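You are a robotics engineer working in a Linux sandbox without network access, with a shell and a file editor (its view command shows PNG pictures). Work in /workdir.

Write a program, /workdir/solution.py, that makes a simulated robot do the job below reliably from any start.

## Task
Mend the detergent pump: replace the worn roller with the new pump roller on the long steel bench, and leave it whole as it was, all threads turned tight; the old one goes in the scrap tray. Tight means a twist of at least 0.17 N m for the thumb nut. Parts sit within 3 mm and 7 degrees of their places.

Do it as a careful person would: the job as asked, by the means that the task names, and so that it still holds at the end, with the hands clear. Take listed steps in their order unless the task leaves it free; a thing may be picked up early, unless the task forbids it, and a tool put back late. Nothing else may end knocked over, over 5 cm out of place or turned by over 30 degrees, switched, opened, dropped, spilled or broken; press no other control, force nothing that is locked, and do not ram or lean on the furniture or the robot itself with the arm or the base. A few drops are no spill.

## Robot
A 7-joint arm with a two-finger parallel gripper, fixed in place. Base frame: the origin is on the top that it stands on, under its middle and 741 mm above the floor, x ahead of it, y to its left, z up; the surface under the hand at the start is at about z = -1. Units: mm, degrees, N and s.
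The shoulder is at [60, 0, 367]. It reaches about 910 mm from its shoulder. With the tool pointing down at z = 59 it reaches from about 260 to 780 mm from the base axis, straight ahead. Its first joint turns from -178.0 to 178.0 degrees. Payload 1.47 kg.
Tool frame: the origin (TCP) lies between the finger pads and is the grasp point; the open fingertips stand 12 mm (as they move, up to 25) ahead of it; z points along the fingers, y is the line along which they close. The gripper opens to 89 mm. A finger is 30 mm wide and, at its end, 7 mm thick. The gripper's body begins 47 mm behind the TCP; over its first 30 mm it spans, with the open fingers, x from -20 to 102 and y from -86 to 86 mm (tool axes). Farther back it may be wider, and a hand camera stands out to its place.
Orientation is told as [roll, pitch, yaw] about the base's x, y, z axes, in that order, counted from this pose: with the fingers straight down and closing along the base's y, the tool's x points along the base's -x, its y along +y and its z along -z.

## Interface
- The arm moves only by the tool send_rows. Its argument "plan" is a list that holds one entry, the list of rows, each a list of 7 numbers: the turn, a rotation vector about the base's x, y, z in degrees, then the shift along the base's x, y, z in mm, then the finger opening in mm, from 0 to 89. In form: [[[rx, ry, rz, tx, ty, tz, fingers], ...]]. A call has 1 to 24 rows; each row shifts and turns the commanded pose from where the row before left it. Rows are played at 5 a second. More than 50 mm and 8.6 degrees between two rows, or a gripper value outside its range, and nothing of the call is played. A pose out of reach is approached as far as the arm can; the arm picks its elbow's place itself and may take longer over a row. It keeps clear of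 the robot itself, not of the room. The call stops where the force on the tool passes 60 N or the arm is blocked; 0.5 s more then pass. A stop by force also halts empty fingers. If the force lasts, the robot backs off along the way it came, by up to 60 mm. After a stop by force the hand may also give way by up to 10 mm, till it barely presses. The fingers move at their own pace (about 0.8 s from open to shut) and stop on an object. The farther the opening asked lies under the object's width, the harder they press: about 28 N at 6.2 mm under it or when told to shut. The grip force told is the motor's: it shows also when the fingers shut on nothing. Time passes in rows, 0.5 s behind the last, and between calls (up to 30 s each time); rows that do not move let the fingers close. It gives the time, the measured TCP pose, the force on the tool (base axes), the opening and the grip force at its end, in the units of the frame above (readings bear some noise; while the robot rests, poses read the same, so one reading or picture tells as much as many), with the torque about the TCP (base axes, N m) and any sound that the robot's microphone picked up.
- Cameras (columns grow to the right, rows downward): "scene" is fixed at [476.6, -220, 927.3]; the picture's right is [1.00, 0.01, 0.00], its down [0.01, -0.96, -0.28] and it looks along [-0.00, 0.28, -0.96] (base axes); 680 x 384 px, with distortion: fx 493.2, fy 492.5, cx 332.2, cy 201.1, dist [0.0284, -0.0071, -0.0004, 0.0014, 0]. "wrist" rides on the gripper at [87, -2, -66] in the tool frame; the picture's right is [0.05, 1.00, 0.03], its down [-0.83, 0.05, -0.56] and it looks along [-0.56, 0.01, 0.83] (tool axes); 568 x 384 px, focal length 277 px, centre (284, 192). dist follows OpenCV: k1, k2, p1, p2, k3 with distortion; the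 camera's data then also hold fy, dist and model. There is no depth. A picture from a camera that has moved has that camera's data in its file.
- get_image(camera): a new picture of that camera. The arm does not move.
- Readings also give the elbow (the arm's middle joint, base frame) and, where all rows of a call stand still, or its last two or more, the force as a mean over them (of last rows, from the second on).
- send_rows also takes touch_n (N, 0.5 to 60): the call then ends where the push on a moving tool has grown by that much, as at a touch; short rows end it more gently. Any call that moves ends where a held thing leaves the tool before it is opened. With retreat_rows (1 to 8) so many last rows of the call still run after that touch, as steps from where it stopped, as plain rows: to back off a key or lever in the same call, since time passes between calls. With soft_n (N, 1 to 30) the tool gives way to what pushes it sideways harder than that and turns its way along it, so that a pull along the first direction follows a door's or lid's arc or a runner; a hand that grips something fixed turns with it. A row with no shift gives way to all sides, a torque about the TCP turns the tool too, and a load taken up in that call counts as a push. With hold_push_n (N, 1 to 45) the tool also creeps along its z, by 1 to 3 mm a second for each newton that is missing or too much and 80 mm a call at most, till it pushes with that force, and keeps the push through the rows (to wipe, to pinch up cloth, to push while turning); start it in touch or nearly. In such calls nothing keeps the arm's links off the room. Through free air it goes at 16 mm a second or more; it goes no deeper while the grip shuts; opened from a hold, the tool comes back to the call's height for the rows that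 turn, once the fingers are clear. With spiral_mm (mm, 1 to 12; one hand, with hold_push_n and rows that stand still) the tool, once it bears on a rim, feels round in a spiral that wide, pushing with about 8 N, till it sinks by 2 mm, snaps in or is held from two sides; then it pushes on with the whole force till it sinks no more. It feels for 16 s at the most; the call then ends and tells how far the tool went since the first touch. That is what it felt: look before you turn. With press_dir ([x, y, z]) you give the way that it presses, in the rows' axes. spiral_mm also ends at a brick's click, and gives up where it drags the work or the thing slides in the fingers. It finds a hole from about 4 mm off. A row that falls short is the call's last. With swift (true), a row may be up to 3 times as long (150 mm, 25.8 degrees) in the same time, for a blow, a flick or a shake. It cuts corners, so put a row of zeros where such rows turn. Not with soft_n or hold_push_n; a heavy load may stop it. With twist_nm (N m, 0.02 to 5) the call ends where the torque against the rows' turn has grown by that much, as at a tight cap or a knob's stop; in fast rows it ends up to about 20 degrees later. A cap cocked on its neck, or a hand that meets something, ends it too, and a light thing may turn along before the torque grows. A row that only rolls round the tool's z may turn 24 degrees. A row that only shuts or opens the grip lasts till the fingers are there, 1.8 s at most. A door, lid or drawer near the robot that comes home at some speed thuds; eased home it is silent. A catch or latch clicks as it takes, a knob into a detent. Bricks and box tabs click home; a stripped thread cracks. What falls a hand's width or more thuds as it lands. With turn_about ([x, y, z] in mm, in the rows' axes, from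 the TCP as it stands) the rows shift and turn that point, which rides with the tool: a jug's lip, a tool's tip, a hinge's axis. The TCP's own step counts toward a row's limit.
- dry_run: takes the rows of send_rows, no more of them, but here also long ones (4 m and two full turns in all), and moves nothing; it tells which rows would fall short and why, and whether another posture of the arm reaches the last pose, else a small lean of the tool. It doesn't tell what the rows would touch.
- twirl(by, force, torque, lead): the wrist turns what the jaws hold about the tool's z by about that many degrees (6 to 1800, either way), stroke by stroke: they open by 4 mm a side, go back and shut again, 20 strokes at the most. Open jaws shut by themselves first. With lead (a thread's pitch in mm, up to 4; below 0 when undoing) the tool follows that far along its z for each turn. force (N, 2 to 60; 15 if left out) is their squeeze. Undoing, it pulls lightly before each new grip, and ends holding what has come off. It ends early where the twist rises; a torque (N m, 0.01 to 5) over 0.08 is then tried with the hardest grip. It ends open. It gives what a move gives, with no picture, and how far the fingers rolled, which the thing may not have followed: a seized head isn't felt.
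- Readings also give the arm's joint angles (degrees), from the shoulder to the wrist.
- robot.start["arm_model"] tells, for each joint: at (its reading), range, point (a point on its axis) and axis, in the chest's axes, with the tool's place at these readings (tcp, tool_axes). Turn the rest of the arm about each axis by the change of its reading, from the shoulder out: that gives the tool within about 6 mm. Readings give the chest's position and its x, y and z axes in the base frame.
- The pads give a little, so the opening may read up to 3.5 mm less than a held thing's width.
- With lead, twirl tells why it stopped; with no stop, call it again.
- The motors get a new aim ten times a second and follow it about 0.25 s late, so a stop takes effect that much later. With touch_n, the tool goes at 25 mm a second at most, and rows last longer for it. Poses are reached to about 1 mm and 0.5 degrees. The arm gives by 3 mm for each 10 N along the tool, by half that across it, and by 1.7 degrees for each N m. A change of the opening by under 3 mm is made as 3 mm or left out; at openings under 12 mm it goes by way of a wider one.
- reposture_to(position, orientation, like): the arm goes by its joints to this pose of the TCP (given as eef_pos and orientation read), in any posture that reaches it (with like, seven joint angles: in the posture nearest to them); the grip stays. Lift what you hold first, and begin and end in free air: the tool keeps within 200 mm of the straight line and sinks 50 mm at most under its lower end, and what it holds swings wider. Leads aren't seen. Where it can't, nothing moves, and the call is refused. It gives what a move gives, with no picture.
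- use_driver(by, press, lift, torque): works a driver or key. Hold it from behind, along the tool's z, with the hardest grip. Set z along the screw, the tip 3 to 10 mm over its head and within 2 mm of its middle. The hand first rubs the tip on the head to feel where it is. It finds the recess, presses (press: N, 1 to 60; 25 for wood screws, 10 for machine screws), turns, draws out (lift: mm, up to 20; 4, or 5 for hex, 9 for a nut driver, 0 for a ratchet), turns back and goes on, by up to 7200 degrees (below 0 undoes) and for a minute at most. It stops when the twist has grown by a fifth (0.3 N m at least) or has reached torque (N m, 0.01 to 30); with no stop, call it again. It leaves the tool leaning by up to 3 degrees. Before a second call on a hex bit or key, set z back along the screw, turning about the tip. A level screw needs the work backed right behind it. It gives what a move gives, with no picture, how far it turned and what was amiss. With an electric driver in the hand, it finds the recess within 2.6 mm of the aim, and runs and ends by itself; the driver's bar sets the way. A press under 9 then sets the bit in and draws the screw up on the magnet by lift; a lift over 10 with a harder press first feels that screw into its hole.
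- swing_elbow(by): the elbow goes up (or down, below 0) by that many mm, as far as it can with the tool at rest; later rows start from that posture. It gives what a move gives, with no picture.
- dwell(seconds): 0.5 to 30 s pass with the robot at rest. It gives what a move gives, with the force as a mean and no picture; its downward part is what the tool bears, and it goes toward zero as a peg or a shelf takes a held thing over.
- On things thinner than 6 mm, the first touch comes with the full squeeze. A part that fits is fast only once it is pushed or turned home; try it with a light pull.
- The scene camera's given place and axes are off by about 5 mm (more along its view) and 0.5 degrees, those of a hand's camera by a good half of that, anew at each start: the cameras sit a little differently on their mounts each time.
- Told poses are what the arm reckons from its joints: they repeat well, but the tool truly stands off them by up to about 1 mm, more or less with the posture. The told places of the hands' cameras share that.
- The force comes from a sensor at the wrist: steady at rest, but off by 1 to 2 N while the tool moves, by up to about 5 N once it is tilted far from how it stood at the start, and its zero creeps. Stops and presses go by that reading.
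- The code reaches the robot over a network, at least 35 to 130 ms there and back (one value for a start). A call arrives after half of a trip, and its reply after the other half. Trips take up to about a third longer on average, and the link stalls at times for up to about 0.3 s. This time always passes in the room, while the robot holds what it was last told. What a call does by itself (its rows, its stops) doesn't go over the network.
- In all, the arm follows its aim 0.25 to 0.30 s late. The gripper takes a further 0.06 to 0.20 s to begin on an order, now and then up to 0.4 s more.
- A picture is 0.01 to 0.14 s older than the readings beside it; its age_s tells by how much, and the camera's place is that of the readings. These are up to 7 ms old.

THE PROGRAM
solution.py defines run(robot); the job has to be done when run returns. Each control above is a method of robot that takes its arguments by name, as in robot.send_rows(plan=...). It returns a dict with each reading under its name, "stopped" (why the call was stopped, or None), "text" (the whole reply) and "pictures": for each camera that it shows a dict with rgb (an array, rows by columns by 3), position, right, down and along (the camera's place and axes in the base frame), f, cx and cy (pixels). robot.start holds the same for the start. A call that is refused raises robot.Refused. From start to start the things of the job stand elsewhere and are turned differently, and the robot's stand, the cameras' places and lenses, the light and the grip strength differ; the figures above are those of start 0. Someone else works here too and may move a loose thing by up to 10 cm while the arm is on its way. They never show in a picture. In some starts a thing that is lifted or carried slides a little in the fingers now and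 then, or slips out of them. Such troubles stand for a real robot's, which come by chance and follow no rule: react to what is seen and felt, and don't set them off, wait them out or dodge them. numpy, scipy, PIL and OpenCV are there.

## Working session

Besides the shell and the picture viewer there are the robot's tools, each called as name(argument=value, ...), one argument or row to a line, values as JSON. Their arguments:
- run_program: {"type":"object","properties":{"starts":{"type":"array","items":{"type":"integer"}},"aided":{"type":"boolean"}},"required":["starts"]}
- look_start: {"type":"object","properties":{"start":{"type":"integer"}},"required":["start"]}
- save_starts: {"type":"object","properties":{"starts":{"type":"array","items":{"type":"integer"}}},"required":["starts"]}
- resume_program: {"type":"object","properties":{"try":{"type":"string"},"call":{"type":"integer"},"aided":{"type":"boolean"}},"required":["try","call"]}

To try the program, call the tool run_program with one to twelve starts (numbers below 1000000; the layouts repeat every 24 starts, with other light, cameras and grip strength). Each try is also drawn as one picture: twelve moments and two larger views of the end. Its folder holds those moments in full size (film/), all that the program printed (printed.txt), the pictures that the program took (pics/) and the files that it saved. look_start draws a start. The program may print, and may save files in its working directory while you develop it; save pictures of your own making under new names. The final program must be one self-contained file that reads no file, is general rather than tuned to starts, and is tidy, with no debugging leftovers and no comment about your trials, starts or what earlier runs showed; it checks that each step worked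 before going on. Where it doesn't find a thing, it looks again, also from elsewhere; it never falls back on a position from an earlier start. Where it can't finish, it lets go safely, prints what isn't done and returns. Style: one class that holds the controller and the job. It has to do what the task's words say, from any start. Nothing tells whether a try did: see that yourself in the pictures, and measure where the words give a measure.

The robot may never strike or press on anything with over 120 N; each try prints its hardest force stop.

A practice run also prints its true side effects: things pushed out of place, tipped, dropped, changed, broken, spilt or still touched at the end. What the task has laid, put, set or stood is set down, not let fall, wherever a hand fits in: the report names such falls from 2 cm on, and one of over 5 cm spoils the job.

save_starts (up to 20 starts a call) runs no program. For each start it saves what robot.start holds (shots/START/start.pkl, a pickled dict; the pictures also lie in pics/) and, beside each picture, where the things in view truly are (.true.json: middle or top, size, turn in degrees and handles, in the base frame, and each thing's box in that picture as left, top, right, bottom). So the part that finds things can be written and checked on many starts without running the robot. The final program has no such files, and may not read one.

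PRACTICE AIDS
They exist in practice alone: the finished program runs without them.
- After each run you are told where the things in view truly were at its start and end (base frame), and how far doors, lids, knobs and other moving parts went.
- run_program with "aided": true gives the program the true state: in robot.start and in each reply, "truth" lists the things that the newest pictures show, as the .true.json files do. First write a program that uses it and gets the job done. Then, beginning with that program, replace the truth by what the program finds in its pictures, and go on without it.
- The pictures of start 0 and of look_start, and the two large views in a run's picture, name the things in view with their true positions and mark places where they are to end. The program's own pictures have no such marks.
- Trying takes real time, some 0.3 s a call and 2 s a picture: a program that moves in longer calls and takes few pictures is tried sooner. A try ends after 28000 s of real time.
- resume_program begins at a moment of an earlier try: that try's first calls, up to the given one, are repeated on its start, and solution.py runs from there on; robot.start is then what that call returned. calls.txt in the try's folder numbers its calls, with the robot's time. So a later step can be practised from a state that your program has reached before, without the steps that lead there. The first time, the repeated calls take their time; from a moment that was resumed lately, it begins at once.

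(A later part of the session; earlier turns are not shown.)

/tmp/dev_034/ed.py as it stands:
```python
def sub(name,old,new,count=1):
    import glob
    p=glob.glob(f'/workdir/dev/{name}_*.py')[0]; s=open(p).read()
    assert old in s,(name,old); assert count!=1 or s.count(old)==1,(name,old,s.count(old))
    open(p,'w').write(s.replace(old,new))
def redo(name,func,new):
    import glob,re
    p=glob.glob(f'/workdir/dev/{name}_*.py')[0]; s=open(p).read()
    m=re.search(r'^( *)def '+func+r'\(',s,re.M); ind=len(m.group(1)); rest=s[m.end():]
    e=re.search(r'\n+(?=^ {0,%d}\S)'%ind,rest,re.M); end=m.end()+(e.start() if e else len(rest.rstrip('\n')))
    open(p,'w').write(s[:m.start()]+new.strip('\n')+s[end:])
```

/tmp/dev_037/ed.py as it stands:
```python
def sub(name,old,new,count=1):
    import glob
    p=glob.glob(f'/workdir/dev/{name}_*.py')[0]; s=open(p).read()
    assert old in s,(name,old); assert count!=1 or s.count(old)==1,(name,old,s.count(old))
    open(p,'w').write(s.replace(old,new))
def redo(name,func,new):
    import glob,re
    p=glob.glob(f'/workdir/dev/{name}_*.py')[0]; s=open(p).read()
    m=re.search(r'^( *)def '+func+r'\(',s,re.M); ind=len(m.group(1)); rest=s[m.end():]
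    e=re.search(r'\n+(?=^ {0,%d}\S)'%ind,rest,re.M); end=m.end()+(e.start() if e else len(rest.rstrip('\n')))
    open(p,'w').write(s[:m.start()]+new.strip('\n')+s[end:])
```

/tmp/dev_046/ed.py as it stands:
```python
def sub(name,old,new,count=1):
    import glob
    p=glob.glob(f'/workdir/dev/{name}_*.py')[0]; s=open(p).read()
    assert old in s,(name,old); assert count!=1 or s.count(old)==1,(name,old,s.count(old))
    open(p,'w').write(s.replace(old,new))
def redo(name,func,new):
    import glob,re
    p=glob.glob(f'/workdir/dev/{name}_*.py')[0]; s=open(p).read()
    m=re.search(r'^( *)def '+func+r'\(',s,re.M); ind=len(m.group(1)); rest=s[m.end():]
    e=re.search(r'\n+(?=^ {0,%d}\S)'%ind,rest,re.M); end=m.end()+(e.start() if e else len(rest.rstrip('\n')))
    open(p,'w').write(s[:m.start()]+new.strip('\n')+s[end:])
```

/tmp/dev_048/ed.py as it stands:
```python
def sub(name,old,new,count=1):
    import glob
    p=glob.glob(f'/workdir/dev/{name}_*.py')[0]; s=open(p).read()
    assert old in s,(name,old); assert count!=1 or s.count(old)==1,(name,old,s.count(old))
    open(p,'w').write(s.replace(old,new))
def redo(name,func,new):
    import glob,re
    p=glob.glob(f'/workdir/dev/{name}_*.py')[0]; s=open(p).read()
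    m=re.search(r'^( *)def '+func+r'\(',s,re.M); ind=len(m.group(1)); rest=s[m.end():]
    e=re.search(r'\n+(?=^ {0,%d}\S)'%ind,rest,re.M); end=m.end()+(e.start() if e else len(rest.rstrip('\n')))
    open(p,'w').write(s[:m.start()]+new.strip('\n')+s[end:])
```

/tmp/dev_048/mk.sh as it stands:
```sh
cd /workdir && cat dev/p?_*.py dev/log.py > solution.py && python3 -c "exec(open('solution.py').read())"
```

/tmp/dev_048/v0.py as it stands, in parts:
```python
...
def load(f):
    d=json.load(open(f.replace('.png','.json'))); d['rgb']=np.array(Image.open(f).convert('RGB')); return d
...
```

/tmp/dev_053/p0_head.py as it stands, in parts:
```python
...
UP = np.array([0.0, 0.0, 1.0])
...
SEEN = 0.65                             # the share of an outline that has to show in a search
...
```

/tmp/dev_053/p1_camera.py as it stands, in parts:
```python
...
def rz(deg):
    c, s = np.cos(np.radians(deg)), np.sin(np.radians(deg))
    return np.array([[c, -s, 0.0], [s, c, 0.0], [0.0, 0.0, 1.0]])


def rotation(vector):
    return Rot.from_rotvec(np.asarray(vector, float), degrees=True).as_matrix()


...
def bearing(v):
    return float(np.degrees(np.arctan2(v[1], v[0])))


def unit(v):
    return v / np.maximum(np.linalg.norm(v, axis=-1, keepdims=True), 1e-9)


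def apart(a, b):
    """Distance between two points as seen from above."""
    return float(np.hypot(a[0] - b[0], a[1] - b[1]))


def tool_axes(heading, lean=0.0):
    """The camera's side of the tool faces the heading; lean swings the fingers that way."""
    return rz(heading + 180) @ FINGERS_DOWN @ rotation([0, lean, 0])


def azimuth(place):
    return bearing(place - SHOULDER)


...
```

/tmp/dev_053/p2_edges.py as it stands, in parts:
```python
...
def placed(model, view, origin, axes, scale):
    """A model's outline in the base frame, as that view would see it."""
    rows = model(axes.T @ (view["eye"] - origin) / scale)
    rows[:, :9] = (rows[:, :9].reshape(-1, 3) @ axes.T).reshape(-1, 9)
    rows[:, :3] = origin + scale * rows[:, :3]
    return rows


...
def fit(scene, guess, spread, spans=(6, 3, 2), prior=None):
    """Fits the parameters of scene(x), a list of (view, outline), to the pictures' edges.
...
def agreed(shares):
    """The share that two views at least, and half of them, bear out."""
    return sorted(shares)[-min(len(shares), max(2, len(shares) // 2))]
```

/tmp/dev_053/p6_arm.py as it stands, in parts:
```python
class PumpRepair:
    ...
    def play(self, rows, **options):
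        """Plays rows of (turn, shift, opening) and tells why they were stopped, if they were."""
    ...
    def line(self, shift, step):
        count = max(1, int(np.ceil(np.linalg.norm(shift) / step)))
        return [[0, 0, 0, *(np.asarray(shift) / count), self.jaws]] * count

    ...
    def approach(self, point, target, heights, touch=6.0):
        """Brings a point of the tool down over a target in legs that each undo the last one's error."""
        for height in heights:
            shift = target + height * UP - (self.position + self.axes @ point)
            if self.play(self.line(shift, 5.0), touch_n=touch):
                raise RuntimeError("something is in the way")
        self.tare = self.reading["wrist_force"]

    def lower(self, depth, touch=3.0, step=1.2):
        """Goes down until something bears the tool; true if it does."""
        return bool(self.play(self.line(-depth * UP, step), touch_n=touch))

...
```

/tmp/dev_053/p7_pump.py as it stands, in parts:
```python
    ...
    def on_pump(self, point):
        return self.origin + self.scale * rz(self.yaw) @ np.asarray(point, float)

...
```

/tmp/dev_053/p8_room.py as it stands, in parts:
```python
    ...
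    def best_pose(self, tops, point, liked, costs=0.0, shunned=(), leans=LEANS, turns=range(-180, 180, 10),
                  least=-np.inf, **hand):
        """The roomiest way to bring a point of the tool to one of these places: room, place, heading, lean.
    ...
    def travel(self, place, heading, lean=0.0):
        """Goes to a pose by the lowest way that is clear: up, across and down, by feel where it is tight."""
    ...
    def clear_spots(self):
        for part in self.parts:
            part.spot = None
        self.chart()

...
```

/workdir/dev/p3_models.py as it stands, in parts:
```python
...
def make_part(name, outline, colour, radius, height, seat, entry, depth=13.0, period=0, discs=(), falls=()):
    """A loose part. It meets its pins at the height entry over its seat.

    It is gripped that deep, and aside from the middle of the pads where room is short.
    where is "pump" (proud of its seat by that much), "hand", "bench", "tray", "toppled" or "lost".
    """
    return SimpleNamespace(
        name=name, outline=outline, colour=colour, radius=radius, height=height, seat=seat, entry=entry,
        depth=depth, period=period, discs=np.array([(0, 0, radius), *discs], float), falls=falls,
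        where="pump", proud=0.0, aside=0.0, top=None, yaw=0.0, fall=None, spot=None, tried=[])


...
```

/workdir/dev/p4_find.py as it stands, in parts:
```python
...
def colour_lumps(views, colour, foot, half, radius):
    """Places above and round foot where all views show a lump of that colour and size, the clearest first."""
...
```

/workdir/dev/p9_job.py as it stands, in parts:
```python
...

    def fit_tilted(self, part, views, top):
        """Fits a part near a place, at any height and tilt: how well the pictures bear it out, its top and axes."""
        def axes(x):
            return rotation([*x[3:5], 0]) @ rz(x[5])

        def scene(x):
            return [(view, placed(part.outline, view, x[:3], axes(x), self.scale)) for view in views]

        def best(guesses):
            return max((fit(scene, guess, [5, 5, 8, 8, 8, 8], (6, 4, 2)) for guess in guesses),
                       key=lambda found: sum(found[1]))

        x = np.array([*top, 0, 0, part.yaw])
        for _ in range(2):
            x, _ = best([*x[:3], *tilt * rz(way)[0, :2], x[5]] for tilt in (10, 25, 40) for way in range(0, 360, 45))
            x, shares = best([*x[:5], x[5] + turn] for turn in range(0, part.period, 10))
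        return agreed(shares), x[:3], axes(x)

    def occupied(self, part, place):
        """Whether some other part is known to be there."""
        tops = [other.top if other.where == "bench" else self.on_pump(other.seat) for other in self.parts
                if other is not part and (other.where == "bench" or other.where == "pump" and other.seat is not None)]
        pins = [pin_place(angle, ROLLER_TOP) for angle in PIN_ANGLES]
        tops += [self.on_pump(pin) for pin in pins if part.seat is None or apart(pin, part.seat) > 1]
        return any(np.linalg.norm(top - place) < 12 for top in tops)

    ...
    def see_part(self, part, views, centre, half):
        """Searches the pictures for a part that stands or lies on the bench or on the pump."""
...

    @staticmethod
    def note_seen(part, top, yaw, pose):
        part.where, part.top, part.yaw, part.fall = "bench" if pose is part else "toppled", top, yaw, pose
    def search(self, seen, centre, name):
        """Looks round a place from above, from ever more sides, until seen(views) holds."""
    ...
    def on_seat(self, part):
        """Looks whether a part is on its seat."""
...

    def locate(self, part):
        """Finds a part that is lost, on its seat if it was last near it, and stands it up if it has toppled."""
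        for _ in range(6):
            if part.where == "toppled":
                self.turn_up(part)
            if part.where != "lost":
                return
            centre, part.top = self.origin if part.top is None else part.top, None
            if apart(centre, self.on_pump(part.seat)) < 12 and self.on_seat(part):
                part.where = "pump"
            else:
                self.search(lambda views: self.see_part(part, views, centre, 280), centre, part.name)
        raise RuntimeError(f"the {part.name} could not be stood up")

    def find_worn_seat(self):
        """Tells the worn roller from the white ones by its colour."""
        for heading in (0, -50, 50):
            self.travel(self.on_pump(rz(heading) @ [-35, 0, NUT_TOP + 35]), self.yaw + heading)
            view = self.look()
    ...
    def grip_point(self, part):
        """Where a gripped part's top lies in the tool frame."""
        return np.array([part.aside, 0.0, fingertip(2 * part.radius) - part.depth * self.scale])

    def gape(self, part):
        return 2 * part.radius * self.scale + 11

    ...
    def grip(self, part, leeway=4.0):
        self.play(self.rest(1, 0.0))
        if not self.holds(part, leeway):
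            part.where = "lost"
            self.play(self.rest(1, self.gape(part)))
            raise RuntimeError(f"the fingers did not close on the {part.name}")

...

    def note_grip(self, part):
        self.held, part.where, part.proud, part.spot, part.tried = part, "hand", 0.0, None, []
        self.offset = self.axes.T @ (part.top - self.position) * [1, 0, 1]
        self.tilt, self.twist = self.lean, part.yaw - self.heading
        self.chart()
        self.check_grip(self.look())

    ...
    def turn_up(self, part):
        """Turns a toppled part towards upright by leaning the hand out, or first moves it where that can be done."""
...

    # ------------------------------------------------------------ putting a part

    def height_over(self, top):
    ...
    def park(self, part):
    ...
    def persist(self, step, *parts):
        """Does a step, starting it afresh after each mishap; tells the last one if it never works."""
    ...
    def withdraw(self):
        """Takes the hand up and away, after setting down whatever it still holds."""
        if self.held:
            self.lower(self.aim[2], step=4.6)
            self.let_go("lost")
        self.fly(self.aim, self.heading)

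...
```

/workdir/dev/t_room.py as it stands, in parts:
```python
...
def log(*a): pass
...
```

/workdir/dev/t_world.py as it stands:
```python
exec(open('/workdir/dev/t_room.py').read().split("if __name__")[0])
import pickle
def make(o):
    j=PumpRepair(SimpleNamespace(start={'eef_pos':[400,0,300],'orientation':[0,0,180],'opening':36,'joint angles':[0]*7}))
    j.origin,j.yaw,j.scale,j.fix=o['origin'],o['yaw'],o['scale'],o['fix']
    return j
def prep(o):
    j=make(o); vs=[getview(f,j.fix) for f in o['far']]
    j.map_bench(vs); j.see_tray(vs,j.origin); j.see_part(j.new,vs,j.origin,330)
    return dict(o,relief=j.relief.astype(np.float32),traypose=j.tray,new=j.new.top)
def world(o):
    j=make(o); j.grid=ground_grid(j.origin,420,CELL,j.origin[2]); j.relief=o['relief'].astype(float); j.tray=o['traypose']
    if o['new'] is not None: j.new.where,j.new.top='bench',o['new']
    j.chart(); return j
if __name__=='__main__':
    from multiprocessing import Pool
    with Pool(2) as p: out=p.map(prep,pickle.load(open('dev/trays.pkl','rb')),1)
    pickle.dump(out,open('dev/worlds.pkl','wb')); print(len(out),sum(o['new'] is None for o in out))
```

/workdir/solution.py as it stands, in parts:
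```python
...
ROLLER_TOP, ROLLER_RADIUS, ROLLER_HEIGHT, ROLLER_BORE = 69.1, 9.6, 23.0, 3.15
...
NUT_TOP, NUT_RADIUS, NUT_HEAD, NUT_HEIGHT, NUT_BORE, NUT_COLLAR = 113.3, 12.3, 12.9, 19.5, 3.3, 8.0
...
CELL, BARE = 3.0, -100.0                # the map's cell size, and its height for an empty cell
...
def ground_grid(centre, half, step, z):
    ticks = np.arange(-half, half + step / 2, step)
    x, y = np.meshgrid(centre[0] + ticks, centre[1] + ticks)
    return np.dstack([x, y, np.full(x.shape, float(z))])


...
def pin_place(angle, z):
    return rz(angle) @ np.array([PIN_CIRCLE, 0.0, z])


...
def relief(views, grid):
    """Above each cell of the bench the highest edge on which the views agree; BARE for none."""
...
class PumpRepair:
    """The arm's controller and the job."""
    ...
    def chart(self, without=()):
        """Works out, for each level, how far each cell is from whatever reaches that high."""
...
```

```bash
cd /workdir && cat dev/p1_camera.py | head -120; sed -n 315,330p runs/053_start120005/calls.txt | cut -c1-160; cat runs/053_start120005/printed.txt; sed -n 280,305p dev/p9_job.py
```

```text
# ---------------------------------------------------------------- geometry and cameras

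def rz(deg):
    c, s = np.cos(np.radians(deg)), np.sin(np.radians(deg))
    return np.array([[c, -s, 0.0], [s, c, 0.0], [0.0, 0.0, 1.0]])


def rotation(vector):
    return Rot.from_rotvec(np.asarray(vector, float), degrees=True).as_matrix()


def wrap(deg, period=360.0):
    return (deg + period / 2) % period - period / 2


def ramp(value, low, high):
    return np.clip((value - low) / (high - low), 0, 1)


def bearing(v):
    return float(np.degrees(np.arctan2(v[1], v[0])))


def unit(v):
    return v / np.maximum(np.linalg.norm(v, axis=-1, keepdims=True), 1e-9)


def apart(a, b):
    """Distance between two points as seen from above."""
    return float(np.hypot(a[0] - b[0], a[1] - b[1]))


def tool_axes(heading, lean=0.0):
    """The camera's side of the tool faces the heading; lean swings the fingers that way."""
    return rz(heading + 180) @ FINGERS_DOWN @ rotation([0, lean, 0])


def azimuth(place):
    return bearing(place - SHOULDER)


def within_reach(place):
    """The nearest place at that height where the arm can easily hold the tool upright."""
    farthest = np.sqrt(WRIST_SPAN ** 2 - (place[2] + WRIST_BEHIND - SHOULDER[2]) ** 2) + WRIST_INWARD
    radius = np.clip(apart(place, SHOULDER), NEAREST, farthest)
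    swing = np.clip(azimuth(place), -WIDEST_SWING, WIDEST_SWING)
    return SHOULDER + rz(swing) @ [radius, 0, place[2] - SHOULDER[2]]


def wrist_places(places, heading, lean):
    fingers = tool_axes(heading, lean)[:, 2]
    flange = places - WRIST_BEHIND * fingers - SHOULDER
    return SHOULDER + flange - WRIST_INWARD * unit(flange - np.multiply.outer(flange @ fingers, fingers))


def wrist_discs(places, heading, lean):
    """The underside of the wrist and the forearm for each place of the TCP, as the middles of level discs."""
    inward = unit((SHOULDER - places) * [1, 1, 0])
    frame = np.stack([inward, np.cross(UP, inward), np.broadcast_to(UP, inward.shape)], 1)
    return wrist_places(places, heading, lean)[:, None] + np.array(WRIST_DISCS) @ frame


def reaches(places, heading, lean, stretch=1.0):
    """Whether the arm can come down to these poses, neither overstretched nor folded against itself."""
    wrist = wrist_places(places, heading, lean) - SHOULDER
    folded = np.linalg.norm(wrist[..., :2], axis=-1) < WRIST_FOLDED + np.clip(1.5 * lean, 0, 40)
    return ~folded & (np.linalg.norm(wrist, axis=-1) <= WRIST_SPAN + stretch)


def make_view(picture, fix=None):
    """A picture with its camera and the channels in which edges are sought."""
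    rgb = cv2.GaussianBlur(np.asarray(picture["rgb"], np.float32), (0, 0), 0.6)
    axes = np.array([picture["right"], picture["down"], picture["along"]], float)
    view = {
        "rgb": rgb,
        "channels": np.dstack([rgb.mean(2), rgb[..., 2] - rgb[..., 0]]),
        "told": (np.array(picture["position"], float), axes),
        "focal": np.array([picture["f"], picture.get("fy", picture["f"])], float),
        "centre": np.array([picture["cx"], picture["cy"]], float) - 0.5,
        "dist": picture.get("dist"),
        "hidden": np.zeros(rgb.shape[:2], np.uint8),
    }
    return corrected(view, np.zeros(6) if fix is None else fix)


def corrected(view, fix):
    """The view with its camera shifted by fix[:3] and turned by fix[3:], in camera axes."""
    eye, axes = view["told"]
    return dict(view, eye=eye + axes.T @ fix[:3], axes=rotation(fix[3:]) @ axes)


def project(view, points):
    q = (np.asarray(points, float) - view["eye"]) @ view["axes"].T
    xy = np.clip(q[..., :2] / np.maximum(q[..., 2:], 1e-3), -2.0, 2.0)
    if view["dist"] is not None:
        k1, k2, p1, p2, k3 = view["dist"]
        x, y = xy[..., 0], xy[..., 1]
        r2 = np.minimum(x * x + y * y, 1.5)
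        gain = 1 + r2 * (k1 + r2 * (k2 + r2 * k3))
        xy = np.stack([x * gain + 2 * p1 * x * y + p2 * (r2 + 2 * x * x),
                       y * gain + 2 * p2 * x * y + p1 * (r2 + 2 * y * y)], -1)
    return xy * view["focal"] + view["centre"]


def sample(image, pixels, outside=0.0):
    flat = np.asarray(pixels, np.float32).reshape(-1, 2)
    grid = np.pad(flat, ((0, -len(flat) % 1024), (0, 0))).reshape(-1, 1024, 2)
    values = cv2.remap(image, grid, None, cv2.INTER_LINEAR, borderValue=(outside,) * 4)
    return values.reshape(-1, *image.shape[2:])[:len(flat)].reshape(pixels.shape[:-1] + image.shape[2:])


def in_sight(view, pixels, border=3):
    size = np.array(view["rgb"].shape[1::-1])
    inside = np.all((pixels > border) & (pixels < size - 1 - border), -1)
    return inside & (sample(view["hidden"], pixels) == 0)


def hide(view, blocks):
    """The view with what lies behind these blocks, each given by its corners, marked as hidden."""
315 485.2 s send_rows
316 486.7 s send_rows
317 488.3 s send_rows
318 489.4 s send_rows
319 490.6 s send_rows
320 491.7 s send_rows
321 492.9 s send_rows
322 493.7 s send_rows
323 493.8 s get_image
324 495.9 s send_rows
325 496.8 s send_rows
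326 497.6 s send_rows
327 497.7 s get_image
328 500.1 s send_rows
329 501.1 s send_rows
330 501.2 s get_image
Stopped, as the cover was not found. Not done: refit the cover, fasten the second thumb nut, fasten the first thumb nut.
        """Where to put a pinched part: turned towards upright, or else so that the next grip can do that."""
        (spots, costs), outward = self.free_spots(part), azimuth(self.origin)
        costs = 0.3 * (costs - np.minimum(self.room_at(spots + 10 * UP), 80))
        period, hand = part.fall.period or 30, {"least": 5, "opening": self.gape(part)}
        flip = 90 * round(wrap(part.yaw - self.heading, period) / 90)
        if not flip and self.lean < max(part.fall.leans) + 1:
            for lean, turns in product((LEAN_OUT, LEAN_OUT - 10), (range(-60, 61, 10), range(-110, 111, 5))):
                with suppress(RuntimeError):
                    return self.best_pose(spots, point, outward, costs, leans=[lean], turns=turns, **hand)
        for margin, lean, turn in product((20, 4), part.fall.leans, (0, 30, -30, 60, -60, 90, -90, 120, -120)):
            later = outward + turn
            places = spots - 10 * UP - tool_axes(later, lean) @ pinch_point(lean)
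            apt = reaches(places, later, lean, -10) & (self.clearance(places, later, lean) > margin)
            if apt.any():
                with suppress(RuntimeError):
                    return self.best_pose(spots[apt], point, later - flip, costs[apt], leans=[self.lean],
                                          turns=range(0, 360, period), **hand)
        raise RuntimeError(f"there is no room to stand the {part.name} up")

    def pinch(self, part):
        """Picks a toppled part up, with the fingertips just off the floor; tells where it is in the tool frame."""
        part.where = "lost"
        self.clear_spots()
        middle = part.top + (10 - part.fall.height * self.scale) * UP
        heading, lean = self.plan_pinch(part, middle)
        point = pinch_point(lean, part.aside)
```

```bash
cd /workdir && ls runs/053_start120005 runs/053_start120005/pics | head -80; cat dev/off.py; sed -n 330,395p runs/053_start120005/calls.txt | tr '\n' ';'
```

```text
runs/053_start120005:
calls.txt
film
film.png
pics
printed.txt
solution.py

runs/053_start120005/pics:
000_scene.json
000_scene.png
000_wrist.json
000_wrist.png
001_scene.json
001_scene.png
006_wrist.json
006_wrist.png
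009_wrist.json
009_wrist.png
013_wrist.json
013_wrist.png
016_wrist.json
016_wrist.png
020_wrist.json
020_wrist.png
023_wrist.json
023_wrist.png
027_wrist.json
027_wrist.png
030_wrist.json
030_wrist.png
034_wrist.json
034_wrist.png
037_wrist.json
037_wrist.png
041_wrist.json
041_wrist.png
044_wrist.json
044_wrist.png
048_wrist.json
048_wrist.png
051_wrist.json
051_wrist.png
056_wrist.json
056_wrist.png
060_wrist.json
060_wrist.png
063_wrist.json
063_wrist.png
067_wrist.json
067_wrist.png
076_wrist.json
076_wrist.png
132_wrist.json
132_wrist.png
145_wrist.json
145_wrist.png
182_wrist.json
182_wrist.png
194_wrist.json
194_wrist.png
202_wrist.json
202_wrist.png
215_wrist.json
215_wrist.png
222_wrist.json
222_wrist.png
235_wrist.json
235_wrist.png
240_wrist.json
240_wrist.png
247_wrist.json
247_wrist.png
252_wrist.json
252_wrist.png
263_wrist.json
263_wrist.png
268_wrist.json
268_wrist.png
272_wrist.json
import sys,glob,json,re,ast,time
from PIL import Image
exec(''.join(open(f).read() for f in sorted(glob.glob('/workdir/dev/p[0-5]*_*.py'))))
def finger_mask(v,p,a,o): return hide(v,p+finger_blocks(o)@a.T)['hidden']
def load(f):
    d=json.load(open(f.replace('.png','.json'))); d['rgb']=np.array(Image.open(f).convert('RGB')); return d
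def getview(f,fix,opening=89):
    d=load(f); v=make_view(d,np.array(fix))
    # tool pose guessed from the camera (upright tool)
    z=re.sub(r'\d+_wrist','000_wrist',f); s=load(z if glob.glob(z) else '/workdir/start0/pics/000_wrist.png')
    A0=np.array([s['right'],s['down'],s['along']]); A=np.array([d['right'],d['down'],d['along']])
    axes=A.T@A0@FINGERS_DOWN
    pos=np.array(d['position'])-axes@np.array([87,-1,-66.])
    v['hidden']=finger_mask(v,pos,axes,opening); v['tcp']=pos; v['tool']=axes
    return v
def logline(run,key):
    l=[l for l in open(run+'/log.txt') if l.startswith(key+' ')][-1]
    return [ast.literal_eval(t) for t in re.findall(r'\[[^\]]*\]|-?[\d.]+',l[len(key):])]
def overlay(v,outlines,sc=4,size=130,centre=None,mask=False):
    rows=np.vstack(outlines); rows=rows[rows[:,11]>0]; p=project(v,rows[:,:3])
    c=np.round((p.min(0)+p.max(0))/2 if centre is None else centre).astype(int)
    img=v['rgb'].copy()
    if mask: img[...,2]+=(v['hidden']>0)*50
    im=cv2.getRectSubPix(np.clip(255*(img/255)**0.7,0,255).astype(np.uint8),(size+1,size+1),(float(c[0]),float(c[1])))
    im=cv2.resize(im,None,fx=sc,fy=sc,interpolation=cv2.INTER_CUBIC)
    f,n,w,vis=match_edges(v,rows,2); ok=(np.abs(np.sum((p-f)*n,1))<1)&(w>0.5)
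    for q,o,s in zip((p-c+size/2+0.5)*sc,ok,vis):
        if s: cv2.circle(im,(int(q[0]),int(q[1])),1,(0,255,0) if o else (255,0,255),-1)
    return im
def sheet(tiles,cols,out='/workdir/dev/a.png',size=None):
    size=size or tiles[0].shape[0]
    tiles=[cv2.resize(t,(size,size),interpolation=cv2.INTER_AREA) for t in tiles]
    tiles+= [np.zeros_like(tiles[0])]*(-len(tiles)%cols)
    Image.fromarray(np.vstack([np.hstack(tiles[i:i+cols]) for i in range(0,len(tiles),cols)])).save(out)
def picfile(run,call):
    calls=[int(l.split()[0]) for l in open(f'/workdir/runs/{run}/calls.txt') if 'image' in l]
    fs=[f for f in sorted(glob.glob(f'/workdir/runs/{run}/pics/*.png'),key=lambda f:int(f.split('/')[-1].split('_')[0])) if '/000_' not in f]
    return fs[calls.index(call)]
def runview(run,call):
    """view of a logged run, with tcp/tool/opening; also returns scale"""
    sh,o,yaw,sc,fix=logline('/workdir/runs/'+run,'closed')[:5]
    l=[l for l in open(f'/workdir/runs/{run}/trace.txt') if l.startswith(f'{call} pic')][0]
    pos,ori,op=[ast.literal_eval(t) for t in re.findall(r'\[[^\]]*\]|-?[\d.]+',l.split('pic')[1])]
    v=make_view(load(picfile(run,call)),np.array(fix)); v['tcp']=np.array(pos); v['tool']=Rot.from_euler('xyz',ori,degrees=True).as_matrix()@FINGERS_DOWN
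    v['hidden']=finger_mask(v,v['tcp'],v['tool'],op); v['scale']=sc; v['origin']=np.array(o); v['yaw']=yaw; v['opening']=op
    return v
330 501.2 s get_image;331 508.6 s send_rows;332 509.4 s send_rows;333 509.5 s get_image;334 519.6 s send_rows;335 520.5 s send_rows;336 520.6 s get_image;337 533.2 s send_rows;338 534.1 s send_rows;339 534.2 s get_image;340 547.2 s send_rows;341 548.1 s send_rows;342 548.2 s get_image;343 560.4 s send_rows;344 561.2 s send_rows;345 561.3 s get_image;346 571.1 s send_rows;347 575.3 s send_rows;348 577.3 s send_rows;349 578.1 s send_rows;350 578.2 s get_image;351 580.5 s send_rows;352 581.4 s send_rows;353 582.3 s send_rows;354 582.4 s get_image;355 584.8 s send_rows;356 585.7 s send_rows;357 585.8 s get_image;358 592.9 s send_rows;359 593.8 s send_rows;360 593.9 s get_image;361 603.9 s send_rows;362 604.7 s send_rows;363 604.8 s get_image;364 617.6 s send_rows;365 618.4 s send_rows;366 618.5 s get_image;367 631.9 s send_rows;368 632.8 s send_rows;369 632.9 s get_image;370 644.5 s send_rows;371 645.4 s send_rows;372 645.5 s get_image;373 654.9 s send_rows;374 659.2 s send_rows;375 661.2 s send_rows;376 662.0 s send_rows;377 662.1 s get_image;378 664.4 s send_rows;379 665.3 s send_rows;380 666.2 s send_rows;381 666.3 s get_image;382 668.7 s send_rows;383 669.6 s send_rows;384 669.7 s get_image;385 676.7 s send_rows;386 677.6 s send_rows;387 677.7 s get_image;388 687.5 s send_rows;389 688.3 s send_rows;390 688.4 s get_image;391 700.8 s send_rows;392 701.6 s send_rows;393 701.7 s get_image;394 714.5 s send_rows;395 715.4 s send_rows;
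```

View /workdir/dev/a.png

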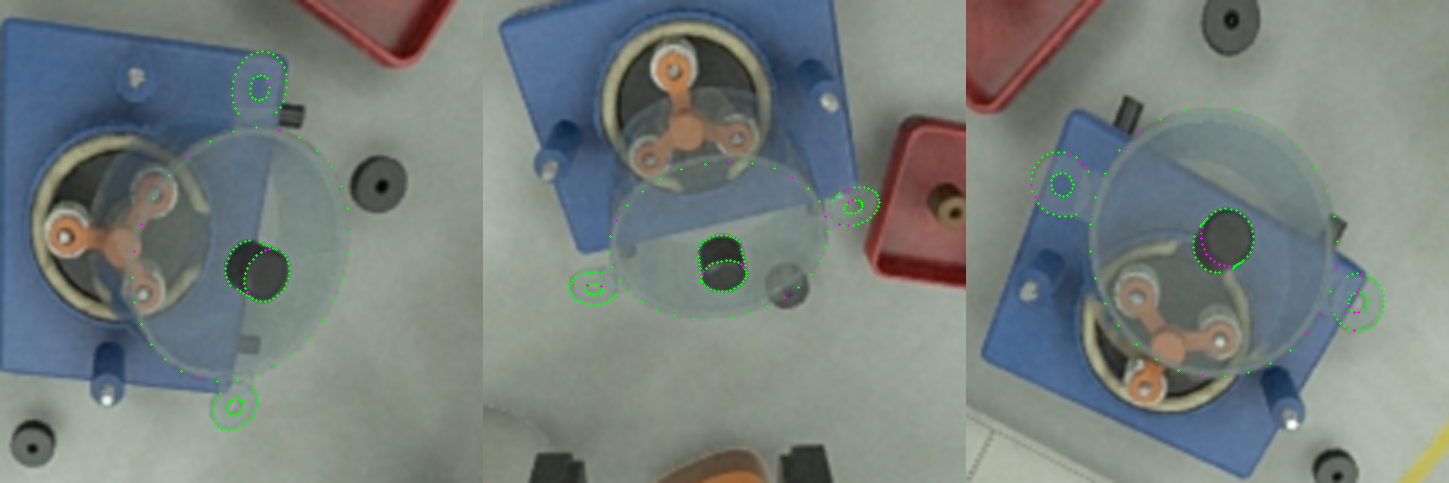

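```bash
cd /workdir && cat > /tmp/e1.py <<'EOF'
exec(open('/workdir/dev/ed.py').read())
redo('p9','fit_tilted','''
    def fit_tilted(self, part, views, top):
        """Fits a part near a place at any height and tilt: how well the pictures bear it out, its top, yaw and axis."""
        def axes(x):
            return rotation([*x[3:5], 0]) @ rz(x[5])

        def scene(x):
            return [(view, placed(part.outline, view, x[:3], axes(x), self.scale)) for view in views]

        def best(guesses):
            return max((fit(scene, guess, [5, 5, 8, 8, 8, 8], (6, 4, 2)) for guess in guesses),
                       key=lambda found: sum(found[1]))

        x = np.array([*top, 0, 0, part.yaw])
        for _ in range(2):
            x, _ = best([*x[:3], *tilt * rz(way)[0, :2], x[5]] for tilt in (10, 25, 40) for way in range(0, 360, 45))
            x, shares = best([*x[:5], x[5] + turn] for turn in range(0, part.period, 10))
        return agreed(shares), x[:3], x[5], axes(x)[:, 2]
''')
sub('p9','''    @staticmethod
    def note_seen(''','''    def see_tilted(self, part, views, centre):
        """Searches the pictures for a wide part that has landed askew on something."""
        if part.falls or len(views) < 3:
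            return False
        lumps = colour_lumps(views, part.colour, np.append(centre[:2], self.origin[2]), 160, part.radius)
        for top in [lump + 8 * UP for lump in lumps if not self.occupied(part, lump + 8 * UP)][:4]:
            share, *pose = self.fit_tilted(part, views, top)
            log('tilted', part.name, top, share, *pose)
            if share > SEEN + 0.05:
                part.where, part.top, part.yaw, part.axis = "tilted", *pose
                return True
        return False

    @staticmethod
    def note_seen(''')
redo('p9','locate','''
    def locate(self, part):
        """Finds a part that is lost, on its seat if it was last near it, and stands it up if it is not upright."""
        for _ in range(6):
            if part.where == "toppled":
                self.turn_up(part)
            elif part.where == "tilted":
                self.set_level(part)
            if part.where != "lost":
                return
            centre, part.top = self.origin if part.top is None else part.top, None
            if apart(centre, self.on_pump(part.seat)) < 12 and self.on_seat(part):
                part.where = "pump"
            else:
                self.search(lambda views: self.see_part(part, views, centre, 280) or self.see_tilted(part, views, centre),
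                            centre, part.name)
        raise RuntimeError(f"the {part.name} could not be stood up")
''')
sub('p9','''    def note_grip(self, part):
''','''    def note_grip(self, part, slant=0.0):
''')
sub('p9','self.tilt, self.twist = self.lean, part.yaw - self.heading','self.tilt, self.twist = self.lean - slant, part.yaw - self.heading')
sub('p9','''    # ------------------------------------------------------------ putting a part
''','''    def plan_level(self, part):
        """The roomiest heading and lean at which the tool points along a tilted part's axis."""
        poses = []
        for heading in range(0, 360, 10):
            ahead, aside, up = part.axis @ rz(heading)
            if abs(aside) < 0.2:
                with suppress(RuntimeError):
                    room, _, _, lean = self.best_pose(part.top, self.grip_point(part), heading,
                                                      leans=[bearing([up, -ahead])], turns=[0], least=-15)
                    poses.append((min(room, 12) - 40 * abs(aside), heading, lean))
        if not poses:
            raise RuntimeError(f"the hand cannot get to the tilted {part.name}")
        return max(poses)[1:]

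    def set_level(self, part):
        """Lifts a tilted part off what it rests on, and parks it."""
        part.where, part.aside, self.jaws = "lost", 0.0, self.gape(part) + 5
        self.clear_spots()
        heading, lean = self.plan_level(part)
        log('level', heading - azimuth(part.top), lean)
        self.travel(part.top + 42 * UP - tool_axes(heading, lean) @ self.grip_point(part), heading, lean)
        self.approach(self.grip_point(part), part.top, (17, 7))
        self.lower(7)
        self.grip(part)
        part.top = self.position + self.axes @ self.grip_point(part)
        self.note_grip(part, lean)
        if self.play(self.line(45 * unit(part.axis + UP), 2.5), touch_n=10.0):
            raise RuntimeError(f"the {part.name} did not come up")
        self.park(part)

    # ------------------------------------------------------------ putting a part
''')
sub('p3','"hand", "bench", "tray", "toppled" or "lost".','"hand", "bench", "tray", "toppled", "tilted" or "lost".')
sub('p3','top=None, yaw=0.0, fall=None,','top=None, yaw=0.0, axis=UP, fall=None,')
EOF
python3 /tmp/e1.py && cut -c1-200 /tmp/mkres.py | head -8; cat dev/t_room.py | head -30; python3 -c "
import pickle;o=pickle.load(open('/tmp/w5.pkl','rb'));print({k:(v if k not in ('relief','far') else '...') for k,v in o.items()})"; ls runs/053_start120005/pics/*wrist.png | tail -32 | xargs -n1 basename | tr '\n' ' '; grep -c . runs/053_start120005/calls.txt; grep image runs/053_start120005/calls.txt | sed -n 28,44p | tr '\n' ';'
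```

```text
exec(open('/workdir/dev/t_room.py').read().split("if __name__")[0])
import base64,zlib
j=job('048_start72017','049_start72017')
j.relief[j.cells_near(np.array([397,473]),22)]=BARE
blob=base64.b64encode(zlib.compress(j.relief.astype(np.int16).tobytes())).decode()
open('/workdir/dev/test_res.py','w').write(f'''

def run(robot):
exec(open('/workdir/dev/off.py').read())
exec(open('/workdir/dev/t_arm.py').read().split("def tile")[0].split("import pickle")[1])
def log(*a): pass
def trace(*a): pass
src=''.join(open(f).read() for f in sorted(glob.glob('/workdir/dev/p[6-9]*_*.py')))
exec(src.replace("np.savez_compressed(","dict(f="))
def job(run,cal=None):
    fs=sorted(glob.glob(f'/workdir/runs/{run}/pics/*wrist.png'),key=lambda f:int(f.split('/')[-1].split('_')[0]))
    sh,o,yaw,sc,fix=logline('/workdir/runs/'+(cal or run),'closed')[:5]
    far=[f for f in fs[1:] if abs(json.load(open(f[:-3]+'json'))['position'][2]-468)<8][:13]
    j=PumpRepair(SimpleNamespace(start={'eef_pos':[400,0,300],'orientation':[0,0,180],'opening':36,'joint angles':[0]*7}))
    j.origin,j.yaw,j.scale,j.fix=np.array(o),yaw,sc,np.array(fix)
    j.views=[getview(f,fix) for f in far]
    j.map_bench(j.views); j.see_tray(j.views,j.origin)
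    return j
def draw(j,marks=()):
    h=j.relief; im=cv2.applyColorMap(np.clip(h/300*255,0,255).astype(np.uint8),cv2.COLORMAP_JET)[...,::-1].copy(); im[h==BARE]=255; im[j.pump_cells(0)]=150
    im=cv2.resize(im,None,fx=3,fy=3,interpolation=cv2.INTER_NEAREST)
    for x,y,r in marks: cv2.circle(im,(int(x-j.grid[0,0,0]),int(y-j.grid[0,0,1])),int(r),(0,0,0),1)
    return im[::-1].copy()
if __name__=='__main__':
    j=job('048_start72017','049_start72017')
    near=j.cells_near(np.array([279,242]),70); print(np.unique(j.relief[near],return_counts=True))
    import pickle; m=pickle.load(open('/workdir/shots/0/start.pkl','rb'))['arm_model']
    P,A=fk(m,[52.6, 20.1, 7.7, 149.5, -14.1, 10.9, 18.0]); print(P[5],A[5],wrist_places(np.array([223.6,323.9,55.4]),55,0))
    n=j.nuts[1]; n.where='bench'; n.top=np.array([223,325,17.7]); j.chart([n])
    for lean in (0,8,16,24,32):
        print(lean,[ (int(j.clearance(n.top-tool_axes(h,lean)@j.grip_point(n),h,lean,opening=36)[0]) if reaches(n.top-tool_axes(h,lean)@j.grip_point(n),h,lean) else None) for h in range(-90,220,20)])
    print(j.plan_grasp(n))
    sheet([draw(j,[(279,242,5),(223,325,12),(*P[5,:2],38),(*(P[5]-34*A[5])[:2],38)])],1)
{'run': '053_start120005', 'fix': array([-2.11516433, -0.66028818, -2.42962283,  0.17413546,  0.00959083,
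        0.14182838]), 'origin': array([ 316.02184148, -568.72059848,   -9.6070466 ]), 'yaw': np.float64(286.7620676832147), 'scale': np.float64(1.0358244904633518), 'far': '...'}
309_wrist.png 316_wrist.png 322_wrist.png 329_wrist.png 332_wrist.png 340_wrist.png 348_wrist.png 355_wrist.png 365_wrist.png 369_wrist.png 372_wrist.png 375_wrist.png 379_wrist.png 382_wrist.png 386_wrist.png 389_wrist.png 395_wrist.png 399_wrist.png 402_wrist.png 405_wrist.png 408_wrist.png 412_wrist.png 415_wrist.png 418_wrist.png 424_wrist.png 428_wrist.png 431_wrist.png 434_wrist.png 437_wrist.png 441_wrist.png 444_wrist.png 447_wrist.png 401
201 332.8 s get_image;205 335.7 s get_image;212 343.9 s get_image;217 352.2 s get_image;227 369.9 s get_image;231 378.7 s get_image;235 384.3 s get_image;238 387.7 s get_image;242 395.9 s get_image;249 402.9 s get_image;254 409.6 s get_image;266 428.0 s get_image;270 432.6 s get_image;277 439.7 s get_image;282 445.4 s get_image;289 453.9 s get_image;292 456.8 s get_image;
```

```bash
cd /workdir && grep -c "def set_level" dev/p9_job.py && cat > /tmp/mkres5.py <<'EOF'
exec(open('/workdir/dev/t_world.py').read().split("if __name__==")[0])
import base64,zlib,os
if not os.path.exists('/tmp/w5p.pkl'):
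    pickle.dump(prep(pickle.load(open('/tmp/w5.pkl','rb'))),open('/tmp/w5p.pkl','wb'))
j=world(pickle.load(open('/tmp/w5p.pkl','rb')))
blob=base64.b64encode(zlib.compress(j.relief.astype(np.int16).tobytes())).decode()
open('/workdir/dev/test_res.py','w').write(f'''

def state(robot):
    import base64, zlib
    j = PumpRepair(robot)
    j.origin, j.yaw, j.scale, j.fix = np.array({j.origin.tolist()}), {float(j.yaw)}, {float(j.scale)}, np.array({j.fix.tolist()})
    j.grid = ground_grid(j.origin, 420, CELL, j.origin[2])
    j.relief = np.frombuffer(zlib.decompress(base64.b64decode("{blob}")), np.int16).reshape(j.grid.shape[:2]).astype(float)
    j.tray = np.array({j.tray[0].tolist()}), {float(j.tray[1])}
    j.worn.seat = j.new.seat = pin_place(90, ROLLER_TOP); j.worn.where, j.new.where = 'tray', 'pump'
    for n, p in zip(j.nuts, ((204, -633), (317, -433))):
        n.where, n.top = 'bench', np.array([*p, j.origin[2] + NUT_HEIGHT * j.scale])
    j.cover.where, j.cover.yaw = 'lost', j.yaw
    j.cover.top = np.array([300.0, -540.0, 100.0])
    j.chart()
    return j


def run(robot):
    j = state(robot)
    log('RESULT', j.persist(j.refit, j.cover))
    j.withdraw()
''')
EOF
python3 /tmp/mkres5.py && sh dev/mk.sh && cat dev/test_res.py >> solution.py && python3 -c "exec(open('solution.py').read())" && echo ok
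```

```text
1
ok
```

resume_program(
  try="053_start120005",
  call=323,
  aided=true,
)

```text
start 120005: the program ran to its end; ended at 597 s after 58 calls; force stops 0; side effects: none; picture: runs/054_start120005/film.png
truly, at the start (base frame, mm): pump roller middle [299.0, -552.0, 51.0], turned -73.0 degrees; pump roller middle [311.0, -591.0, 51.0], turned -73.0 degrees; pump roller middle [236.0, -408.0, 3.0], turned 74.0 degrees; roller retainer middle [322.0, -566.0, 71.0], turned -73.0 degrees; pump cover middle [316.0, -568.0, 70.0], turned -73.0 degrees; thumb nut middle [299.0, -509.0, 99.0], turned -128.0 degrees; thumb nut middle [334.0, -627.0, 98.0], turned -73.0 degrees; worn roller middle [339.0, -561.0, 51.0], turned -73.0 degrees; scrap tray top [261.0, -721.0, -5.0], turned -96.0 degrees; kitchen roll middle [45.0, -432.0, 106.0], turned -136.0 degrees; dish soap bottle middle [34.0, -595.0, 121.0], turned -59.0 degrees; draw lever middle [268.0, -272.0, 23.0], turned -78.0 degrees; pivot pin middle [327.0, -312.0, -2.0], turned -171.0 degrees; detergent pump middle [306.0, -571.0, 43.0], turned -73.0 degrees; drip tray middle [166.0, -140.0, 1.0], turned -78.0 degrees; draw lever middle [361.0, -245.0, 23.0], turned -59.0 degrees
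truly, at the end (base frame, mm): pump roller middle [298.0, -552.0, 51.0], turned -72.0 degrees; pump roller middle [310.0, -592.0, 51.0], turned -73.0 degrees; pump roller middle [339.0, -562.0, 51.0], turned 76.0 degrees; roller retainer middle [321.0, -567.0, 71.0], turned -73.0 degrees; pump cover middle [317.0, -568.0, 70.0], turned -73.0 degrees; thumb nut middle [317.0, -433.0, 1.0], turned 122.0 degrees; thumb nut middle [204.0, -633.0, 1.0], turned -180.0 degrees; worn roller middle [261.0, -719.0, 7.0], turned -83.0 degrees; scrap tray top [261.0, -721.0, -5.0], turned -96.0 degrees; detergent pump middle [306.0, -571.0, 43.0], turned -73.0 degrees; leaflet middle [513.0, -526.0, 124.0], turned -78.0 degrees; scrap tray middle [261.0, -721.0, 5.0], turned -96.0 degrees; dish soap bottle middle [34.0, -595.0, 121.0], turned -59.0 degrees; kitchen roll middle [45.0, -432.0, 106.0], turned -136.0 degrees; pivot pin middle [327.0, -312.0, -2.0], turned -171.0 degrees; pizza box left back ear middle [341.0, -831.0, -7.0], turned to 0.0 degrees (shut 90.0, open 0.0)
truly, parts that move: pizza box left back ear turns from 90 (shut) to 0 (open) degrees: 0 at the start, 0 to 0 on the way, 0 at the end; pizza box left lid wing turns from 90 (shut) to 0 (open) degrees: 0 at the start, 0 to 0 on the way, 0 at the end; pizza box left side turns from 90 (shut) to 0 (open) degrees: 0 at the start, 0 to 0 on the way, 0 at the end; pizza box left front ear turns from 90 (shut) to 0 (open) degrees: 0 at the start, 0 to 0 on the way, 0 at the end
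```

```bash
cd /workdir && cut -c1-200 runs/054_start120005/log.txt; sed -n 14,40p runs/054_start120005/trace.txt | cut -c1-220
```

```text
see cover [482.33, -463.75, -9.61] [0.51] @7
see cover [476.0, -394.08, -9.61] [0.46] @7
see cover [472.83, -542.92, -9.61] [0.43] @7
see cover [221.08, -626.83, -9.61] [0.21] @7
see cover [476.0, -504.92, -9.61] [0.41] @7
see cover [445.92, -509.67, -9.61] [0.38] @7
see cover [303.42, -656.92, -9.61] [0.36] @7
see cover [545.67, -278.5, -9.61] [0.0] @7
see cover [369.92, -259.5, -9.61] [0.39] @7
see cover [490.25, -707.58, -9.61] [0.33] @10
see cover [469.67, -615.75, -9.61] [0.38] @10
see cover [491.83, -390.92, -9.61] [0.51] @10
see cover [479.17, -542.92, -9.61] [0.36] @10
see cover [483.92, -504.92, -9.61] [0.32] @10
see cover [580.5, -276.92, -9.61] [0.0] @10
see cover [491.83, -675.92, -9.61] [0.43] @10
see cover [463.33, -663.25, -9.61] [0.18] @10
see cover [485.5, -649.0, -9.61] [0.43] @10
see cover [445.92, -509.67, -9.61] [0.4] @10
see cover [490.25, -707.58, -9.61] [0.33] @10
see cover [469.67, -615.75, -9.61] [0.43] @10
see cover [482.33, -463.75, -9.61] [0.51] @10
see cover [217.92, -628.42, -9.61] [0.3] @10
see cover [474.42, -542.92, -9.61] [0.41] @10
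see cover [491.83, -675.92, -9.61] [0.43] @10
see cover [463.33, -663.25, -9.61] [0.3] @10
see cover [368.33, -259.5, -9.61] [0.44] @10
see cover [485.5, -649.0, -9.61] [0.39] @10
tilted cover [264.0, -588.0, 110.39] 0.88 [263.15, -587.28, 113.86] 293.31 [-0.35, -0.1, 0.93] @10
pose room 35.0 [2.53, -55.98, 123.46] 73.24 20.37 @10
pose room 35.0 [2.53, -55.98, 123.46] 83.24 21.04 @10
pose room 35.0 [2.53, -55.98, 123.46] 93.24 21.11 @10
pose room 35.0 [2.53, -55.98, 123.46] 103.24 20.6 @10
pose room 35.0 [2.53, -55.98, 123.46] 113.24 19.51 @10
pose room 35.0 [2.53, -55.98, 123.46] -116.76 -19.13 @10
pose room 35.0 [2.53, -55.98, 123.46] -106.76 -20.37 @10
pose room 35.0 [2.53, -55.98, 123.46] -96.76 -21.04 @10
pose room 35.0 [2.53, -55.98, 123.46] -86.76 -21.11 @10
pose room 35.0 [2.53, -55.98, 123.46] -76.76 -20.6 @10
pose room 35.0 [2.53, -55.98, 123.46] -66.76 -19.51 @10
pose room 35.0 [2.53, -55.98, 123.46] 63.24 19.13 @10
level 270.92 -21.11 @10
  true hold pump cover [0.23, -0.92, 44.72] tilt 22 lean -21 turn [93] @18
grip cover [-0.0, -0.0, 11.41, 0.02] 0.67 [0.17, -0.51, -0.0, -0.0, 1.04] 0.72 [0.57, -0.92, -0.7, -0.04, 0.96] @18
pose room 22.83 [-99.76, -137.05, 70.23] 5.65 0.02 @19
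seat cover [0.4, -1.12, 0.77] @23
pose room 28.78 [-98.57, -136.99, 71.0] 89.99 0 @25
pose room 28.78 [-98.57, -136.99, 71.0] 89.99 0 @25
over cover 0.87 [0.15, 0.93, -0.0] -1.1 @29
  true hold pump cover [-0.64, -0.37, 46.8] tilt 0 lean 0 turn [9] @36
grip cover [-0.5, 0.0, 11.41, 0.02] 0.83 [0.25, 0.41, 0.0, -0.0, -0.24] 0.89 [0.05, 0.42, 0.29, -0.27, -0.21] @36
  true hold pump cover [-0.8, 0.56, 46.6] tilt 0 lean 0 turn [9] @41
pump 0.82 [315.84, -568.32] 286.47 @41
pump 0.82 [315.84, -568.33] 286.48 @41
grip cover [-0.26, 0.41, 11.41, 0.02] 0.84 [0.23, -0.15, 0.0, -0.0, 0.2] 0.85 [-0.2, -0.26, 0.6, 0.17, 0.24] @41
seat cover [0.32, -0.57, 0.85] @46
seat cover [0.32, -0.57, 0.85] @46
pump 0.73 [316.0, -568.42] 286.66 @52
pump 0.73 [316.0, -568.42] 286.65 @52
in place cover 0.83 [0.04, 0.08, 0.0] -359.81 @52
top cover 0.96 @55
RESULT None @56
see cover [303.42, -656.92, -9.61] [0.36] @7
see cover [545.67, -278.5, -9.61] [0.0] @7
see cover [369.92, -259.5, -9.61] [0.39] @7
8 t509 n18 [-140.0, 0.0, 0.0, 0.0] 31  > [300.3, -540.1, 335.5] e [0.3, -0.1, 0.5] o [-0.1, -0.2, 44.3] F [-0.5, -0.3, -0.1] T 0.0 g 30.8 j [-61, 24, -6, 84, 3, 72, 68] 
9 t510 n1 [0.0, 0.0, 0.0, 0.0] 31  > [300.2, -540.1, 335.3] e [0.2, -0.1, 0.3] o [0.0, -0.2, 44.5] F [-0.7, -0.5, -0.3] T 0.0 g 30.8 j [-61, 24, -6, 84, 3, 72, 68] 
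10 pic [300.2, -540.1, 335.3] [0.0, -0.2, 44.5] 30.8
see cover [490.25, -707.58, -9.61] [0.33] @10
see cover [469.67, -615.75, -9.61] [0.38] @10
see cover [491.83, -390.92, -9.61] [0.51] @10
see cover [479.17, -542.92, -9.61] [0.36] @10
see cover [483.92, -504.92, -9.61] [0.32] @10
see cover [580.5, -276.92, -9.61] [0.0] @10
see cover [491.83, -675.92, -9.61] [0.43] @10
see cover [463.33, -663.25, -9.61] [0.18] @10
see cover [485.5, -649.0, -9.61] [0.43] @10
see cover [445.92, -509.67, -9.61] [0.4] @10
see cover [490.25, -707.58, -9.61] [0.33] @10
see cover [469.67, -615.75, -9.61] [0.43] @10
see cover [482.33, -463.75, -9.61] [0.51] @10
see cover [217.92, -628.42, -9.61] [0.3] @10
see cover [474.42, -542.92, -9.61] [0.41] @10
see cover [491.83, -675.92, -9.61] [0.43] @10
see cover [463.33, -663.25, -9.61] [0.3] @10
see cover [368.33, -259.5, -9.61] [0.44] @10
see cover [485.5, -649.0, -9.61] [0.39] @10
tilted cover [264.0, -588.0, 110.39] 0.88 [263.15, -587.28, 113.86] 293.31 [-0.35, -0.1, 0.93] @10
pose room 35.0 [2.53, -55.98, 123.46] 73.24 20.37 @10
```

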